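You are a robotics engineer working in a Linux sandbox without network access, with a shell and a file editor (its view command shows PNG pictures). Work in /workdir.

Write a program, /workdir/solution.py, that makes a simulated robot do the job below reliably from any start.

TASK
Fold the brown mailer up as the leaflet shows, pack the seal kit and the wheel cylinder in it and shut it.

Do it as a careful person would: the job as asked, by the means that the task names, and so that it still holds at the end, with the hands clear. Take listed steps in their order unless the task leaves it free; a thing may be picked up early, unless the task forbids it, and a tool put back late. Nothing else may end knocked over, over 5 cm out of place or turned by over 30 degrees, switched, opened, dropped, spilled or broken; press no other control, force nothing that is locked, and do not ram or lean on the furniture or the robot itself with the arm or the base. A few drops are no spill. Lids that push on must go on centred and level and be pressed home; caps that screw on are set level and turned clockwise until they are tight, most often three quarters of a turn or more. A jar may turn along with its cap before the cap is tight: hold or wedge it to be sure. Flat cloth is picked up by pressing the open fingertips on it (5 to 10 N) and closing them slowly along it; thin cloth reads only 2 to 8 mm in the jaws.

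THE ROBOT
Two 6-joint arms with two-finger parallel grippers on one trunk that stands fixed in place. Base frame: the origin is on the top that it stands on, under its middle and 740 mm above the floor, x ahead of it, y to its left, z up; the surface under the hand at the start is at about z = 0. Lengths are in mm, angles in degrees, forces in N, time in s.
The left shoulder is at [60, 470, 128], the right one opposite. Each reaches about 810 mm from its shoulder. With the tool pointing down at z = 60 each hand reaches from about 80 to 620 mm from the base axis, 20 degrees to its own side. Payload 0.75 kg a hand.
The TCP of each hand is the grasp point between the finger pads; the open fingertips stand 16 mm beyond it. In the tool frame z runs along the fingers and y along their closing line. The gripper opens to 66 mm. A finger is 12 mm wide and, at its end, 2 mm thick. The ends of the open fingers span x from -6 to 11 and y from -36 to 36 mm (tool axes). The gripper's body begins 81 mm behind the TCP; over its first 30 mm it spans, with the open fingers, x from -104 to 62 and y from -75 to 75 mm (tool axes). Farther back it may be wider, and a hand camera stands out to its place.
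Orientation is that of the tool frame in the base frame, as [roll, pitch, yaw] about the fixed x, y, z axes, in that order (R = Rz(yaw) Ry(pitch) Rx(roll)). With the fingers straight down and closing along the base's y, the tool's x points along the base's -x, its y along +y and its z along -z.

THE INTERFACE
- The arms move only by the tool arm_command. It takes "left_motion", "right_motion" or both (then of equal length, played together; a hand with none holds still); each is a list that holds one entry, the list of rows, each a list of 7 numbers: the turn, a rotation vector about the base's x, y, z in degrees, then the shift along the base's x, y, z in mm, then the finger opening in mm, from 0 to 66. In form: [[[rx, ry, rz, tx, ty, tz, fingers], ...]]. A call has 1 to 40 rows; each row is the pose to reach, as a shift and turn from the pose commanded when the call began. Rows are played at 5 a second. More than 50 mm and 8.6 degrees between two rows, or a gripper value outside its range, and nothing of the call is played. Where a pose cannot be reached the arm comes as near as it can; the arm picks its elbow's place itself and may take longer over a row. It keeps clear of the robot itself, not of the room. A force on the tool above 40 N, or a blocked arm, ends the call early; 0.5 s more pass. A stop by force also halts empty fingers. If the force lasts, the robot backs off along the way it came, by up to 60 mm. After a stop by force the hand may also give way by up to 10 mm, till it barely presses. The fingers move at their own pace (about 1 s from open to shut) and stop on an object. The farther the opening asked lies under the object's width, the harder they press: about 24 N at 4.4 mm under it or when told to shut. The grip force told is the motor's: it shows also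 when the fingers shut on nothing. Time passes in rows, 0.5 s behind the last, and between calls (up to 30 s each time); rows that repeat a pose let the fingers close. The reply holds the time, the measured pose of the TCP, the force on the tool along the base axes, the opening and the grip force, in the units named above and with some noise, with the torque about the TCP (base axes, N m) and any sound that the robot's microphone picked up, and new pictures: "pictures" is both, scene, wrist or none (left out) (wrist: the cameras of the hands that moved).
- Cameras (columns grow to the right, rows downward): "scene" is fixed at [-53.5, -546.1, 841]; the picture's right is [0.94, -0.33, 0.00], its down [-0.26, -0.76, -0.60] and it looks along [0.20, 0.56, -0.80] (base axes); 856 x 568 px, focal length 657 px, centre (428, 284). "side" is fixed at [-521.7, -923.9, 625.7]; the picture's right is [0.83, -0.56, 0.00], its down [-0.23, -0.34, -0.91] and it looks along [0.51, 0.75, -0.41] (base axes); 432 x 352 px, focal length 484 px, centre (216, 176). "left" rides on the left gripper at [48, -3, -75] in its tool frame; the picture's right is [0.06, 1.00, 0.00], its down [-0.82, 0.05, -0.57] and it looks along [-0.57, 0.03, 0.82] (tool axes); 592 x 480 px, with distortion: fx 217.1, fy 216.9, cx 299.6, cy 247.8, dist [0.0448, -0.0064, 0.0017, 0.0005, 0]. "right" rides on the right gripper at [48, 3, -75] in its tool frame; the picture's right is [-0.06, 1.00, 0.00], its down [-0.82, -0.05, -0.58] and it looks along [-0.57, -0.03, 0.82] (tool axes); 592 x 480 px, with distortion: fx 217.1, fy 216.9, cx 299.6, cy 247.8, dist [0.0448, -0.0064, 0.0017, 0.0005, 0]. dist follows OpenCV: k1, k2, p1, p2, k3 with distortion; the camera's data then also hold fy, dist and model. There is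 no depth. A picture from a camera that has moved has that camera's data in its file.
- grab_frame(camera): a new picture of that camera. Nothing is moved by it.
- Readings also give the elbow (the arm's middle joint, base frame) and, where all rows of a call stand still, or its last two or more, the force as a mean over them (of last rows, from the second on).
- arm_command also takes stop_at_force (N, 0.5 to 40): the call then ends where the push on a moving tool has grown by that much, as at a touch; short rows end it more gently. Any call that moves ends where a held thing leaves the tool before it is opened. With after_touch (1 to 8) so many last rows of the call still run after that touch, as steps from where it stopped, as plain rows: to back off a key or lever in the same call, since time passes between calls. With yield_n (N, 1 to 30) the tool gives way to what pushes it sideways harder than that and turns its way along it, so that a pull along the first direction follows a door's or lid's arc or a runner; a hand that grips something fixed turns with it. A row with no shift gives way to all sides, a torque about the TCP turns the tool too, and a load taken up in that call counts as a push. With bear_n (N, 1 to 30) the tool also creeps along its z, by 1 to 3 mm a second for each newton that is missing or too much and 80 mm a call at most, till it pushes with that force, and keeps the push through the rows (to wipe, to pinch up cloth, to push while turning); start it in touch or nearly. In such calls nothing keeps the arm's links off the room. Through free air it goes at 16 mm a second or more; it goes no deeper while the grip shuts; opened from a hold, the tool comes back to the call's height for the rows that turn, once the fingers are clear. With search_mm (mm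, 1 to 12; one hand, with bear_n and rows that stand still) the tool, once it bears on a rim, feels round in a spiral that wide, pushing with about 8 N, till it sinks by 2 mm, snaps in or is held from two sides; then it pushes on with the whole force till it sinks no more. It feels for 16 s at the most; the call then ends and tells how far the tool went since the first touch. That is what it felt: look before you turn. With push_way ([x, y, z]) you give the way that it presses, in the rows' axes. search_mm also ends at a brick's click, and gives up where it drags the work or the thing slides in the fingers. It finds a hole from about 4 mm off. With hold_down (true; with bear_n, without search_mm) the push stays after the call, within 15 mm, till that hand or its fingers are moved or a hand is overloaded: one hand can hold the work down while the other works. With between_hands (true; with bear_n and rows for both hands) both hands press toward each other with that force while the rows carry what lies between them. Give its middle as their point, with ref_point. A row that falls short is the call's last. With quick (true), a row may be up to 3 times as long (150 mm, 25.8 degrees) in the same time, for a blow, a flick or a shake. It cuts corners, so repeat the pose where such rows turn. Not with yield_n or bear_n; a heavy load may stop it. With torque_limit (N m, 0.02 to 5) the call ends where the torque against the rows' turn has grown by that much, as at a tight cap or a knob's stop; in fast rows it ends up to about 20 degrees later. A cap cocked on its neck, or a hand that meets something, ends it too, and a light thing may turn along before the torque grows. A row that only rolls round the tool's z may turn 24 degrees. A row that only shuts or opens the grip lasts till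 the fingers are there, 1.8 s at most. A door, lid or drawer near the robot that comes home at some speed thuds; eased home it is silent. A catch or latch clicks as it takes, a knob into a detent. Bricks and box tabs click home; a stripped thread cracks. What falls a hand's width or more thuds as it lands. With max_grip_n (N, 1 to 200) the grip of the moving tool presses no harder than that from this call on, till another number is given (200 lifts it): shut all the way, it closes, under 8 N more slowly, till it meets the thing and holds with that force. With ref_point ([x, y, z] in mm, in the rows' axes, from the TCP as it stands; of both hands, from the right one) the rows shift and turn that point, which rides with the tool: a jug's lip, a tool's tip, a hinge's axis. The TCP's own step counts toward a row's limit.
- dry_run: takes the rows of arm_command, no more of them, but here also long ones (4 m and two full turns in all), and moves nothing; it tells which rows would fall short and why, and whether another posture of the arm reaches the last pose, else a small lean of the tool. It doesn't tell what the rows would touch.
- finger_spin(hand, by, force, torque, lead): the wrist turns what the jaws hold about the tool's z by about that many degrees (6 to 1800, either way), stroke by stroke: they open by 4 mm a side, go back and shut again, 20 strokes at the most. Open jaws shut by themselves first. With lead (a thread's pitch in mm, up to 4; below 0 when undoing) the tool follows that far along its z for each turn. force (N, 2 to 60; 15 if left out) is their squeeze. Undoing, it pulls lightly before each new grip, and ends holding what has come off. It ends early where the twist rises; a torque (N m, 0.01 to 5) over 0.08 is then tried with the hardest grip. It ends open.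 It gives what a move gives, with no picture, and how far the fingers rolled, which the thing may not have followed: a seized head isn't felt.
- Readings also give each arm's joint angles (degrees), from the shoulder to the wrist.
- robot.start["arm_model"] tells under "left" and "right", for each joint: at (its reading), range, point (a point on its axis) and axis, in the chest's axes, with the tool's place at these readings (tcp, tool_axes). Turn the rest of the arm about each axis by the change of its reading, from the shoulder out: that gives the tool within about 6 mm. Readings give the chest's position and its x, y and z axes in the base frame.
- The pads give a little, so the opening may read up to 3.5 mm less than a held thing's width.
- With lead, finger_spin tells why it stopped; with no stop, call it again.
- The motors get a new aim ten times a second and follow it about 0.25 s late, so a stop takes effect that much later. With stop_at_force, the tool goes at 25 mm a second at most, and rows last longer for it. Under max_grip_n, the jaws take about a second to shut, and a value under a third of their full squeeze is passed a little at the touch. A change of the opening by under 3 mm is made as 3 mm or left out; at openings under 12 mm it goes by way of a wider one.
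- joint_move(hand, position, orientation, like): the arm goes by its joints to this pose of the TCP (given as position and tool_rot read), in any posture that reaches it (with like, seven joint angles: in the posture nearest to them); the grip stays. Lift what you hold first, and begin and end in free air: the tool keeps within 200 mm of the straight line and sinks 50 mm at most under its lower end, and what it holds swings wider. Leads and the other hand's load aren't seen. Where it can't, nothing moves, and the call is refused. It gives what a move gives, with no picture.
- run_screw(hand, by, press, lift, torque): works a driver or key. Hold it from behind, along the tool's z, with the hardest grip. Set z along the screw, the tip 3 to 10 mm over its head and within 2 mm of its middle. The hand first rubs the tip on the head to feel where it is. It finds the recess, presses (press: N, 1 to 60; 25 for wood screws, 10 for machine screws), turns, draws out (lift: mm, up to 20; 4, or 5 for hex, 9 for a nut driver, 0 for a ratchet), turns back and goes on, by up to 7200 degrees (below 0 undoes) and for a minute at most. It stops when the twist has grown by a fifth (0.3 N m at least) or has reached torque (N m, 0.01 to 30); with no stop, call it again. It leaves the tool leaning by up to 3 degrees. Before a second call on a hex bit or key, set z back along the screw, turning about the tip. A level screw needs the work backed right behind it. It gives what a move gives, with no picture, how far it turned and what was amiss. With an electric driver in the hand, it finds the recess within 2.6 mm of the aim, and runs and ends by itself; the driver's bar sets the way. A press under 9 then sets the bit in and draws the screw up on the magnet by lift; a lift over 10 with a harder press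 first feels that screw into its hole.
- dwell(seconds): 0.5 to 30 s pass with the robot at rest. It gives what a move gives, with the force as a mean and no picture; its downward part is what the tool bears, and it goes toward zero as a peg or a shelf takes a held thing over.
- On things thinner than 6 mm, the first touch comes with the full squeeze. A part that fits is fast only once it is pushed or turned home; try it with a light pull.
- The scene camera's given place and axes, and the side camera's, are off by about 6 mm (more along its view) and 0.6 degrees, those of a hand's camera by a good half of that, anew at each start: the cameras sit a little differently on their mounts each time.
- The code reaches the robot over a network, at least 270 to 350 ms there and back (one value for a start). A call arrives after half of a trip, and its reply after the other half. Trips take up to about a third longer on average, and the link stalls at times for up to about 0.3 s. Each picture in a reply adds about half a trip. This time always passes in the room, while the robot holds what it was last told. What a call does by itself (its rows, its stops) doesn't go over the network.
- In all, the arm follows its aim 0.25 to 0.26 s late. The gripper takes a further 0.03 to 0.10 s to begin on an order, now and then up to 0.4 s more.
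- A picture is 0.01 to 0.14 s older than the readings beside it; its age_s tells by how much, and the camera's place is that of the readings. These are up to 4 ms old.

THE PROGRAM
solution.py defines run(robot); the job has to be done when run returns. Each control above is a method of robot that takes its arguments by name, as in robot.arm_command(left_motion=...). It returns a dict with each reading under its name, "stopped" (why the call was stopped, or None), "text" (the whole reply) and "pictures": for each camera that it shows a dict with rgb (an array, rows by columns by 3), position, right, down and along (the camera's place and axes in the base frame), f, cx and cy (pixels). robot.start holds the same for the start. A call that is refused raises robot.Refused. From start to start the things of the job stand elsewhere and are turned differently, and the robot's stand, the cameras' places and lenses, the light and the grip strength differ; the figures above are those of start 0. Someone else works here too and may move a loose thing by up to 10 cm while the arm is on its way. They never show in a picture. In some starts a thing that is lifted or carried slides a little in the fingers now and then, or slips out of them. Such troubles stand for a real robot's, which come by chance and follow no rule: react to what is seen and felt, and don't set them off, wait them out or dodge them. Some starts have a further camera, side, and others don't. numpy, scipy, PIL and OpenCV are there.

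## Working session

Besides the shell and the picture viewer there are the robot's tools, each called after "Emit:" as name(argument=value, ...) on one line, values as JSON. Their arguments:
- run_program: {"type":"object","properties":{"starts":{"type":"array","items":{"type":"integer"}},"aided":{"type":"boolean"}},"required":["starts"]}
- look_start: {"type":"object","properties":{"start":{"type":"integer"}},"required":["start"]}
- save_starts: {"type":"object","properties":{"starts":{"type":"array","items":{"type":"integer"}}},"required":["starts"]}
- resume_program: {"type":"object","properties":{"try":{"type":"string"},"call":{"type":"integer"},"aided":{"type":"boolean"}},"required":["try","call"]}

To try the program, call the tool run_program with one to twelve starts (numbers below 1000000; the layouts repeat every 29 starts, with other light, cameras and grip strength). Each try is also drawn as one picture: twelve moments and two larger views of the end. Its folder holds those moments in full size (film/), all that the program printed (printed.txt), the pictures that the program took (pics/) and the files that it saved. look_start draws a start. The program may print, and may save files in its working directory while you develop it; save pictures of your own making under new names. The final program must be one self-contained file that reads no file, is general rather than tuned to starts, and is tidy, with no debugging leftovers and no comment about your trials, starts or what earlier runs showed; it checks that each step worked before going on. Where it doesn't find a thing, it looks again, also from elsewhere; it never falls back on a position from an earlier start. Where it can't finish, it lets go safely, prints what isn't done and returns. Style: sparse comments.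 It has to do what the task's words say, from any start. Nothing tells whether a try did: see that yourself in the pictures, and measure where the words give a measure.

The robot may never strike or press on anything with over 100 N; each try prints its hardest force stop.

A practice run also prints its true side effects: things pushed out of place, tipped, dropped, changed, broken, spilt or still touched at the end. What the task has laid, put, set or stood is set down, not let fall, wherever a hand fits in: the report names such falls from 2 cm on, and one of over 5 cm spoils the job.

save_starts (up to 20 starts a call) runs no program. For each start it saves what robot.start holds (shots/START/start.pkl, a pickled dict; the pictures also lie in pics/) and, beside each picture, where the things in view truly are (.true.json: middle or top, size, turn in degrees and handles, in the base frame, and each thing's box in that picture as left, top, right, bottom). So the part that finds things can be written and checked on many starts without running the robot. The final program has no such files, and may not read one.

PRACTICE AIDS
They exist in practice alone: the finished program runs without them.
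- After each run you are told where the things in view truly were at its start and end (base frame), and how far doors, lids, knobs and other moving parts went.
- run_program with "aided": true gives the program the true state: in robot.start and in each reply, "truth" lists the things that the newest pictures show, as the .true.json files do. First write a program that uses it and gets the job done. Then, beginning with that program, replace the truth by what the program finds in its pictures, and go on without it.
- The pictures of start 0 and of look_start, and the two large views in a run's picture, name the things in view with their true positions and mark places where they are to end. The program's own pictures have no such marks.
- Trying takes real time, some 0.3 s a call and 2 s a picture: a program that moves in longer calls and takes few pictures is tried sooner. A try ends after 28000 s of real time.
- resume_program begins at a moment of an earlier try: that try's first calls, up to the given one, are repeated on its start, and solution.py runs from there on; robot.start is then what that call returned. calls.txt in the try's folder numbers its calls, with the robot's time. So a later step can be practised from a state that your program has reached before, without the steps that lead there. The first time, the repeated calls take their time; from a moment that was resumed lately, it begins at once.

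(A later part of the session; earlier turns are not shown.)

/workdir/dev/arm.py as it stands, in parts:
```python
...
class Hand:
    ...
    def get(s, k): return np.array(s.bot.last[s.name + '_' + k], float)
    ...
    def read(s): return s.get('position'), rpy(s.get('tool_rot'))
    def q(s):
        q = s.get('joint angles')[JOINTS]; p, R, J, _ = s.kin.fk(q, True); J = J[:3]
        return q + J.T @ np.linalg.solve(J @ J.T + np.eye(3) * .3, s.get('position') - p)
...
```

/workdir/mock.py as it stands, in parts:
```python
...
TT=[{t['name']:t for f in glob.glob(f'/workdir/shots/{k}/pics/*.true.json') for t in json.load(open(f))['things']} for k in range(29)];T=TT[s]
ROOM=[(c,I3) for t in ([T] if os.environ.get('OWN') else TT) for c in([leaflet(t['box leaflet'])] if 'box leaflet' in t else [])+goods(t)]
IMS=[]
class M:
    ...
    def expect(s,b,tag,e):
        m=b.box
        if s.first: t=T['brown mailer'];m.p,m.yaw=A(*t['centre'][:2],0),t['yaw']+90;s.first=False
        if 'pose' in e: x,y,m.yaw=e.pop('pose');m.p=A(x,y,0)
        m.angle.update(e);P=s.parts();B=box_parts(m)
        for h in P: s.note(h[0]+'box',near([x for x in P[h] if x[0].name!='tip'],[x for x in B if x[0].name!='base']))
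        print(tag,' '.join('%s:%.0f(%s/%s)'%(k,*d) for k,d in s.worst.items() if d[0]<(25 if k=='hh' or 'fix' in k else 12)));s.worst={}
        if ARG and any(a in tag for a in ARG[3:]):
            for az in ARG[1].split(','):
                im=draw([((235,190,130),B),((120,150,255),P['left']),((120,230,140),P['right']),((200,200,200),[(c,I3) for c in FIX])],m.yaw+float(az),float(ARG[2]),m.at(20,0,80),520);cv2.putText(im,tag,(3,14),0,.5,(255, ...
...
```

```bash
cd /workdir && python3 - <<'E'
s=open('mock.py').read()
s=s.replace("if os.environ.get('OWN') else TT)","if os.environ.get('OWN') else TT[:22]+TT[23:])")
s=s.replace("print(tag,' '.join(","print(tag,*([s.q[h][3:].round() for h in s.q] if os.environ.get('Q') else []),' '.join(")
s=s.replace("if d[0]<(25 if k=='hh' or 'fix' in k else 12))","if d[0]<(25 if k=='hh' or 'fix' in k else 1 if d[1]=='finger' else 12))")
open('mock.py','w').write(s)
E
Q=1 ./mock.py 0 2>&1 | cut -c1-170 | head -27
```

```text
start [ 0. 99. 54.] [-0. 90. 41.] 
pressed [  3.  47. -16.] [ 73.  22. -94.] rwp:12(/)
moved [ 4. 45. -1.] [ 43.  33. -60.] 
shifted [ 4. 61. -0.] [ 41.  36. -58.] 
held [ 4. 61. -0.] [ 48.  70. -90.] 
before [ 18.  69. -36.] [ 48.  70. -90.] 
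flip [-24.  55.  24.] [ 48.  70. -90.] 
let [ 21.  64. -42.] [ 48.  70. -90.] 
up [ 45.  97. -23.] [ 48.  70. -90.] lroom:-8(block/leaflet)
free [ 35.  95. -54.] [ 48.  70. -90.] 
up [51. 98. 55.] [ 48.  70. -90.] lway:-1(tip/tuck) lroom:-6(block/leaflet)
down [59. 73. 37.] [ 48.  70. -90.] lbox:4(cam/lid)
deep [55. 52. 61.] [ 48.  70. -90.] hh:23(rail/rail)
free [54. 81. 39.] [ 48.  70. -90.] 
pressed [-33.  45.   7.] [ 48.  70. -90.] lway:7(cam/wingL) lbox:8(cam/wingL)
moved [  54.   34. -175.] [ 88.  15. -96.] lwp:7(/) rwp:5(/) lbox:-0(cam/wingL)
shifted [  43.   45. -164.] [ 68.  18. -77.] rwp:6(/) lbox:-1(cam/wingL)
held [  43.   45. -164.] [ 70.  35. -96.] lbox:-1(cam/wingL)
before [ -7.  66. -10.] [ 70.  35. -96.] lway:2(cam/wingL)
flip [ -5.  61. -38.] [ 70.  35. -96.] 
let [ -7.  59. -27.] [ 70.  35. -96.] 
up [-38.  57. -30.] [ 70.  35. -96.] lfix:19(block/polefoot)
free [-34.  68. -24.] [ 70.  35. -96.] 
ready [-54.  49. -82.] [ 70.  35. -96.] lfix:20(block/polefoot)
deep [ -26.   42. -120.] [ 70.  35. -96.] hh:19(rail/block)
free [ -34.   59. -108.] [ 70.  35. -96.] hh:17(rail/block)
held [  53.   36. -175.] [ 62.  40. -89.] lway:-4(rail/tuck) lbox:-11(rail/lid)
```

```bash
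cd /workdir; ls
```

```text
__pycache__
a.sh
b.sh
dev
l.sh
mock.py
pics
rs.py
runs
shots
solution.py
start0
v.py
```

```bash
cd /workdir; cat dev/job.py; cat dev/x1.py
```

```text
class Failed(Exception): pass
UP = A(0, 0, 1)
DOWNWARD = dict(push_way=[0, 0, -1])
def pad(R, width):
    """The tip of the lower finger."""
    a, c = TIP + A(0, width / 2, 0), TIP - A(0, width / 2, 0)
    return a if (R @ a)[2] < (R @ c)[2] else c
def nose(R, way, width=0):
    """How far the fingertips stand out from their middle along a way."""
    C = np.array([(x, y, 16.) for x in (-6, 11) for y in (-width / 2 - 2, width / 2 + 2)])
    return ((C - TIP) @ R.T @ way).max()
def sole(R, width=0):
    """The lowest point of the fingertips, from their middle."""
    C = (np.array([(x, y, 16.) for x in (-6, 11) for y in (-width / 2 - 2, width / 2 + 2)]) - TIP) @ R.T
    w = np.exp(C[:, 2].min() - C[:, 2]); return A(*(w @ C / w.sum())[:2], C[:, 2].min())
def give(h):
    """How far the arm yields upward, in mm per N."""
    return .1 + .9 * (np.linalg.norm((h.tip() - h.kin.point[0])[:2]) / 600) ** 2
def touch(b, h, p, R, off):
    """Sets a fingertip lightly on the table. Returns the height at which it came to rest."""
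    p = p + ((R @ (off - TIP))[2] + nose(R, -UP, h.grip)) * UP
    b.go({h: [(p + 20 * UP, R), (p + 9 * UP,)]}, off=off, speed=8)
    b.settle({h: (p + 6 * UP, R)}, off=off, n=2)
    b.go({h: [(p - max(2, 3 * give(h)) * UP,)]}, off=off, speed=4)
    for _ in range(4):
        z = h.tip(off)[2]; b.go({h: [(h.aimed(off)[0] - 1.5 * UP,)]}, off=off)
        if z - h.tip(off)[2] < .4: break
    log('  touch', h.name[0], 'z %.1f give %.2f pen %.1f' % (h.tip(off)[2] - p[2], give(h), (h.tip(off) - h.aimed(off)[0])[2]), 'F', h.get('force'))
    return h.tip(off)[2]
def hold(b, goals, force=18, **kw):
    """Presses on the card with the fingertips."""
    low = {h: p - sole(R, h.grip) for h, (p, R) in goals.items()}
    b.go({h: [(low[h] + 24 * UP, goals[h][1]), (low[h] + 8 * UP,)] for h in goals}, speed=14)
    b.settle({h: (low[h] + 5 * UP, goals[h][1]) for h in goals}, tol=2, n=1)
    b.go({h: [(low[h],)] for h in goals}, speed=4, hold=0)
    b.go({h: [(low[h],)] for h in goals}, hold=7, bear_n=force, **DOWNWARD, **kw)
    for h in goals: log('  hold', h.name[0], b.box.local(h.tip() - low[h] + b.box.p), 'F', h.get('force'), h.get('torque').tolist())
def let_go(b, hands, by=60):
    """Lifts hands that pressed. Pressing has shifted their commanded poses, which are set anew."""
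    b.go({h: [(h.tip() + 25 * UP,), (h.tip() + 25 * UP - (by - 25) * h.true()[1][:, 2],)] for h in hands}, speed=20, hold=0)
    for h in hands: b.resync(h)
def flip(b, h, hinge, out, length, Q, to, fulcrum, lean=8):
    """Raises a flat flap by the friction of a fingertip on its edge, far enough for the crease to keep some of it.
    Q gives the hand for each tilt. As a fulcrum, the other fingertip keeps the card down behind the crease."""
    R = Q(8 if fulcrum else 15); off = pad(R, 66); edge = hinge + out * length; touch(b, h, edge + 7 * out, R, off)
    b.go({h: [(edge - lean * out + h.aimed(off)[0][2] * UP,)]}, off=off, speed=3.5); show(b, 'butt', h, off=off); way = []
    for a in np.radians(np.linspace(to / 6, to, 6)):
        z = 1 + length * np.sin(a); way.append((hinge + out * (length * np.cos(a) - lean - 5 * np.sin(a)) + z * UP, Q(-np.degrees(np.arcsin((z - 5) / 66))) if fulcrum else R))
    b.go({h: way}, off=off); show(b, 'flip', h, off=off); peek(b, 'flip', (h.name,), use=False)
    b.go({h: [(way[-1][0] + (lean + 10) * out,), (edge + 16 * out + 30 * UP, Q(15))]}, off=off, speed=10, hold=0)
def scoop(b, h, name, at, heading, length, roll, to=42, fulcrum=False, skew=0, tilt=40):
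    """Gets the lower finger under the edge of a flat flap; at is a point of the crease nearest to that edge."""
    m = b.box; Q = lambda t: m.aim(heading + skew, t, roll); off = pad(Q(15), 66); out = lambda: -m.way(*Rz(heading)[:, 0]); flat = at - length * Rz(heading)[:2, 0]
    travel(b, h, (m.at(*flat, 70) + 10 * out(), Q(15)), grip=66, off=off); peek(b, 'before', (h.name,))
    for k in range(5):
        flip(b, h, m.at(*at, 0), out(), length, Q, to, fulcrum); peek(b, 'let', (h.name,), **{name: 10})
        if m.on(name, *flat, 0)[2] > 3.5: break
    else: raise Failed('not raised')
    edge = m.on(name, *flat, 0) * A(1, 1, 0); touch(b, h, edge + 7 * out(), Q(tilt), off)
    b.go({h: [(edge - 17 * out() + h.aimed(off)[0][2] * UP,)]}, off=off, speed=4); show(b, 'under', h, off=off)
    return off
def follow(b, h, way, off=TIP, lag=0, most=28, near=2.5, tries=3, loose=None):
    """Goes through poses under load, one at a time, and leads by what the arm has yielded so far."""
    for k, (p, R) in enumerate(way + way[-1:] * tries):
        if b.go({h: [(p + lag, R)]}, speed=9, off=off, hold=0)['stopped']: return None
        lack = p - h.tip(off); log('    lack', lack @ Rz(b.box.yaw), 'lag', (lag + 0 * p) @ Rz(b.box.yaw), 'F', (h.get('force') @ Rz(b.box.yaw)).round(), 'other', (b.L if h is b.R else b.R).get('force').round()) if k >= len(way) - 1 else 0
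        if k >= len(way) - 1 and np.linalg.norm(lack) < near: break
        lag = lag + .85 * lack; lag *= min(1, most / np.linalg.norm(lag))
        if loose is not None: lag -= loose * (lag @ loose - np.clip(lag @ loose, -14, 4 + k))
    return lag
def arc(at, a0, a1, step=9): return [at(a) for a in np.linspace(a0, a1, int(abs(a1 - a0) / step) + 2)[1:]]
def start(b):
    b.L.dq, b.R.dq = DQ0; peek(b, 'start')
def drag(b, x, y, yaw):
    """Moves the blank with both hands, which press on it already."""
    m, hands = b.box, (b.L, b.R)
    for k in range(4):
        spot = {h: (m.local(h.tip()), Rz(-m.yaw) @ h.aimed()[1], h.aimed()[0] - h.tip()) for h in hands}
        turn, step = (yaw - m.yaw) * 1.1, A(x, y, 0) - m.p; n = int(max(abs(turn) / 3, np.linalg.norm(step) / 10)) + 1
        at = lambda p, R, lead, t: (m.p + step * t + Rz(m.yaw + turn * t) @ p + lead, Rz(m.yaw + turn * t * b.along) @ R)
        b.go({h: [at(*spot[h], k / n) for k in range(1, n + 1)] for h in hands}, bear_n=8, **DOWNWARD); show(b, 'moved'); peek(b, 'moved', pose=(x, y, yaw))
        if abs(yaw - m.yaw) < 2.5 and np.linalg.norm(A(x, y, 0) - m.p) < 6: break
def turn1(b):
    m, L, R = b.box, b.L, b.R; b.along = 0
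    goals = {L: (m.at(90, 70, 3), aim(-70, 0, 0)), R: (m.at(0, -145, 3), aim(100, 42, 0))}
    b.go({h: h.swing(p + 70 * UP, Q, 0, TIP) for h, (p, Q) in goals.items()}); hold(b, goals, 6); peek(b, 'pressed')
    drag(b, 125, 210, 53); let_go(b, goals); peek(b, 'shifted', pose=(125, 210, 53))
FLANKS = np.array([(x, y * (2 + .44 * d), -d) for d in np.arange(0, 60, 1.) for x in (min(-8, -5 - .33 * d), max(9, 5 + .33 * d)) for y in (-1, 1)])
def face(m, name, u, v, R, inner=False, steep=-90):
    """Where the shut fingertips are when they bear on a panel's outer (or inner) face, for each angle of its crease.
    Below the angle steep their flank bears on its edge and goes along with that."""
    _, _, out, shape = PANELS[name]; rest = max(np.dot(shape, out)) - np.dot((u, v), out); edge = A(u, v) + rest * A(*out)
    def at(a):
        k = {name: max(a, steep)}; F = m.frames(**k)[name][0]; n = F[:, 2] * (-1 if inner else 1); Q = R(a) if callable(R) else R; P = FLANKS @ Q.T
        return m.on(name, u, v, 3 * inner, **k) - n * (P @ n)[P @ F @ A(*out, 0) < rest].max() + m.on(name, *edge, 0, **{name: a}) - m.on(name, *edge, 0, **k), Q
    return at
def travel(b, h, *poses, grip=0, off=TIP):
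    for p, R in poses: b.go({h: h.swing(p, R, grip, off)}, off=off, hold=0)
def blend(m, a0, a1, R0, R1): return lambda a: m.aim(*(A(*R0) + (A(*R1) - R0) * np.clip((a - a0) / (a1 - a0), 0, 1)))
def crease(b, h, name, at, a0, to=174):
    follow(b, h, arc(at, a0, to), tries=2); peek(b, 'deep', use=False, **{name: to}); b.go({h: arc(at, to, 75, 12)})
def hold_outer(b, u, tilt=45):
    m, R = b.box, b.R; Q = m.aim(85 if u < 0 else 97, tilt, 0)
    travel(b, R, (m.at(u, -155, 70), Q)); hold(b, {R: (m.at(u, -141, 3), Q)}, 18); peek(b, 'held')
def back_in(b): hold_outer(b, -8); scoop(b, b.L, 'tuck', A(216.1, -40), 180, 58.1, 90, 30, True)
chain = lambda a: dict(back=a, lid=a * .2, tuck=12)
def back_up(b):
    m, L = b.box, b.L; Q = L.aimed()[1]; off = pad(Q, 66); at = lambda a: (m.on('tuck', 254, -40, 0, **chain(a)), Q)
    b.go({L: arc(at, 2, 58, 6)}, off=off, speed=15); peek(b, 'up', use=False, **chain(58))
    b.go({L: arc(at, 58, 22, 6) + [(at(20)[0] + m.way(45, 0, 0),)]}, off=off, speed=20); peek(b, 'free', back=27, lid=1, tuck=10)
def back_over(b):
    m, L = b.box, b.L; Q = m.aim(180, 48, 180); edge = m.on('tuck', 274.2, -40, 0); top = lambda a: m.on('tuck', 274.2, -40, 0, **chain(a)) + m.way(-2, 0, -28)
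    travel(b, L, (edge + m.way(25, 0, -28), Q))
    b.go({L: [(edge + m.way(-2, 0, -28),)] + [(top(a),) for a in np.linspace(m.angle['back'] + 3, 62, 5)]}, speed=15); peek(b, 'up', use=False, **chain(62))
    at = face(m, 'back', 104, -68, blend(m, 110, 170, (180, 48, 180), (180, 32, 180))); b.go({L: [at(66)]}, speed=12); peek(b, 'down', use=False, back=66, lid=8, tuck=10)
    crease(b, L, 'back', at, 66); b.go({L: [(at(75)[0] + m.way(40, 0, 20),)]}); peek(b, 'free', back=92, lid=1)
def turn2(b):
    m, L, R = b.box, b.L, b.R; Q = m.aim(-87, 25, -96); b.along = 1
    travel(b, L, (m.at(150, 20, 280), m.aim(180, 20, 180)), (m.at(-25, 60, 290), m.aim(-87, 0, -96)), (m.at(-22, 60, 80), Q))
    hold(b, {L: (m.at(-22, 50, 3), Q)}, 8); peek(b, 'pressed'); drag(b, 264, 155, 3); let_go(b, [L, R]); peek(b, 'shifted')
def front_in(b): hold_outer(b, 6); scoop(b, b.L, 'front', A(-51.5, -38), 0, 65.1, -90, 36, skew=-18)
def front_up(b):
    m, L = b.box, b.L; Q = L.aimed()[1]; off = pad(Q, 66); at = lambda a: (m.on('front', -100, -38, -5 * min(a / 45, 1), front=a), Q)
    follow(b, L, arc(at, 5, 92), off, tries=0); peek(b, 'up', use=False, front=90)
    b.go({L: arc(at, 92, 40) + [(at(40)[0] + m.way(-30, 10, 5),), (at(40)[0] + m.way(-30, 10, 40),)]}, off=off); peek(b, 'free', front=48)
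def front_over(b):
    m, L = b.box, b.L; at = face(m, 'front', -104, -68, blend(m, 60, 170, (-32, 42, -160), (-26, 30, -160))); a0 = m.angle['front'] - 12; p, Q = at(a0)
    travel(b, L, (p + m.way(-15, 15, 50), Q), (p + m.way(-15, 5, 0), Q)); b.go({L: [(p,)]}, speed=12); peek(b, 'ready', use=False)
    crease(b, L, 'front', at, a0); b.go({L: [(at(75)[0] + m.way(-20, 10, 60),)]}); peek(b, 'free', front=90)
def hold_left(b):
    m, L, R = b.box, b.L, b.R; Q = m.aim(-87, 25, -96)
    travel(b, L, (m.at(-60, 20, 130), Q), (m.at(-15, 70, 100), Q)); hold(b, {L: (m.at(-15, 45, 3), Q)}, 16); let_go(b, [R], 70); peek(b, 'held')
def ear(b, name, e, R0, R1, to=148):
    m, R = b.box, b.R; wall = PANELS[name][0]; keep = m.angle[wall]; m.angle[wall] = 87
    at = face(m, name, 83 * e, -120, blend(m, -35, 145, R0, R1), steep=75); a0 = m.angle[name] - 25; p, Q = at(a0)
    travel(b, R, (p + m.way(-15 * (e > 0), -60, 25), Q), (p + m.way(0, -25, 0), Q)); b.go({R: [(p,)]}, speed=15); peek(b, 'ready', use=False)
    follow(b, R, arc(at, a0, to, 16), tries=1, most=10); peek(b, 'over', use=False, **{name: to - 5})
    b.go({R: [(p - 4 * UP, Q) for p, Q in arc(at, to, 60, 14)] + [(m.at(20 * e - 10, -150, 50),)]}); peek(b, 'free', **{name: 78, wall: keep})
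def ear_b(b): ear(b, 'bearR', 1, (38, 47, 173), (35, 38, 173))
def ear_f(b): ear(b, 'fearR', -1, (95, 25, 108), (45, 29, 108))
def side_in(b): scoop(b, b.R, 'innerR', A(-6, -88.2), 90, 134.8, -90, 24)
curl = lambda a: dict(outerR=a, topR=6 + a * .12, innerR=6 + a * .1)
def side_up(b):
    m, R = b.box, b.R; Q = R.aimed()[1]; off = pad(Q, 66); at = lambda a: (m.on('innerR', -6, -200, 0, **curl(a)), Q)
    b.go({R: arc(at, 2, 76, 8)}, off=off, speed=15); peek(b, 'up', use=False, **curl(76), fearR=82, bearR=82)
    b.go({R: arc(at, 76, 25, 8) + [(at(25)[0] + m.way(0, -45, 0),)]}, off=off, speed=20); peek(b, 'free', **curl(36))
def side_over(b):
    m, R = b.box, b.R; Q = lambda t: rotv(m.way(0, -15, 0)) @ m.aim(90, t, 90); lead = lambda w: TIP + A(0, w / 2, 0) * np.sign(Q(0)[:, 1] @ m.way(0, 1, 0))
    e = m.on('innerR', -10, -223, 0); a0 = m.angle['outerR']; top = lambda a: m.on('innerR', -10, -223, 0, **curl(a)) + m.way(0, -9, -20)
    travel(b, R, (e + m.way(0, -60, 60), m.aim(90, 12, 0)), (e + m.way(0, -40, 0), Q(8)), (e + m.way(0, -25, -20), Q(8)), grip=66, off=lead(66)); peek(b, 'ready', use=False)
    b.go({R: [(top(a),) for a in np.linspace(a0, 75, 4)]}, off=lead(66), speed=15); peek(b, 'push', use=False, **curl(75), fearR=85, bearR=85)
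    for outer, g, tilt, w in ((84, 50, 10, 66), (86, 90, 12, 66), (90, 120, 12, 50), (90, 150, 8, 30), (90, 165, 4, 20), (90, 172, 2, 16)):
        k = dict(outerR=outer, topR=g / 2, innerR=g / 2); p = m.on('innerR', -10, -204, 0, **k) - Q(tilt) @ (lead(w) - TIP)
        b.go({R: [(p, Q(tilt), w)]}, speed=10); peek(b, 'roll%d' % g, ('right',), use=False, **k, fearR=90, bearR=90)
    b.go({R: [(m.at(-10, -85, 22), Q(0), 0)]}, hold=8); show(b, 'pinch', R); peek(b, 'pinch', ('scene', 'right'), use=False)
    b.go({R: [(None, None, 30)]}, hold=3); peek(b, 'open', ('scene', 'right'))
def run(robot): steps(robot, [(f.__name__, f) for f in (start, turn1, back_in, back_up, back_over, turn2, front_in, front_up, front_over, hold_left, ear_b, ear_f, side_in, side_up, side_over)[:STOP]])
STOP = 15
```

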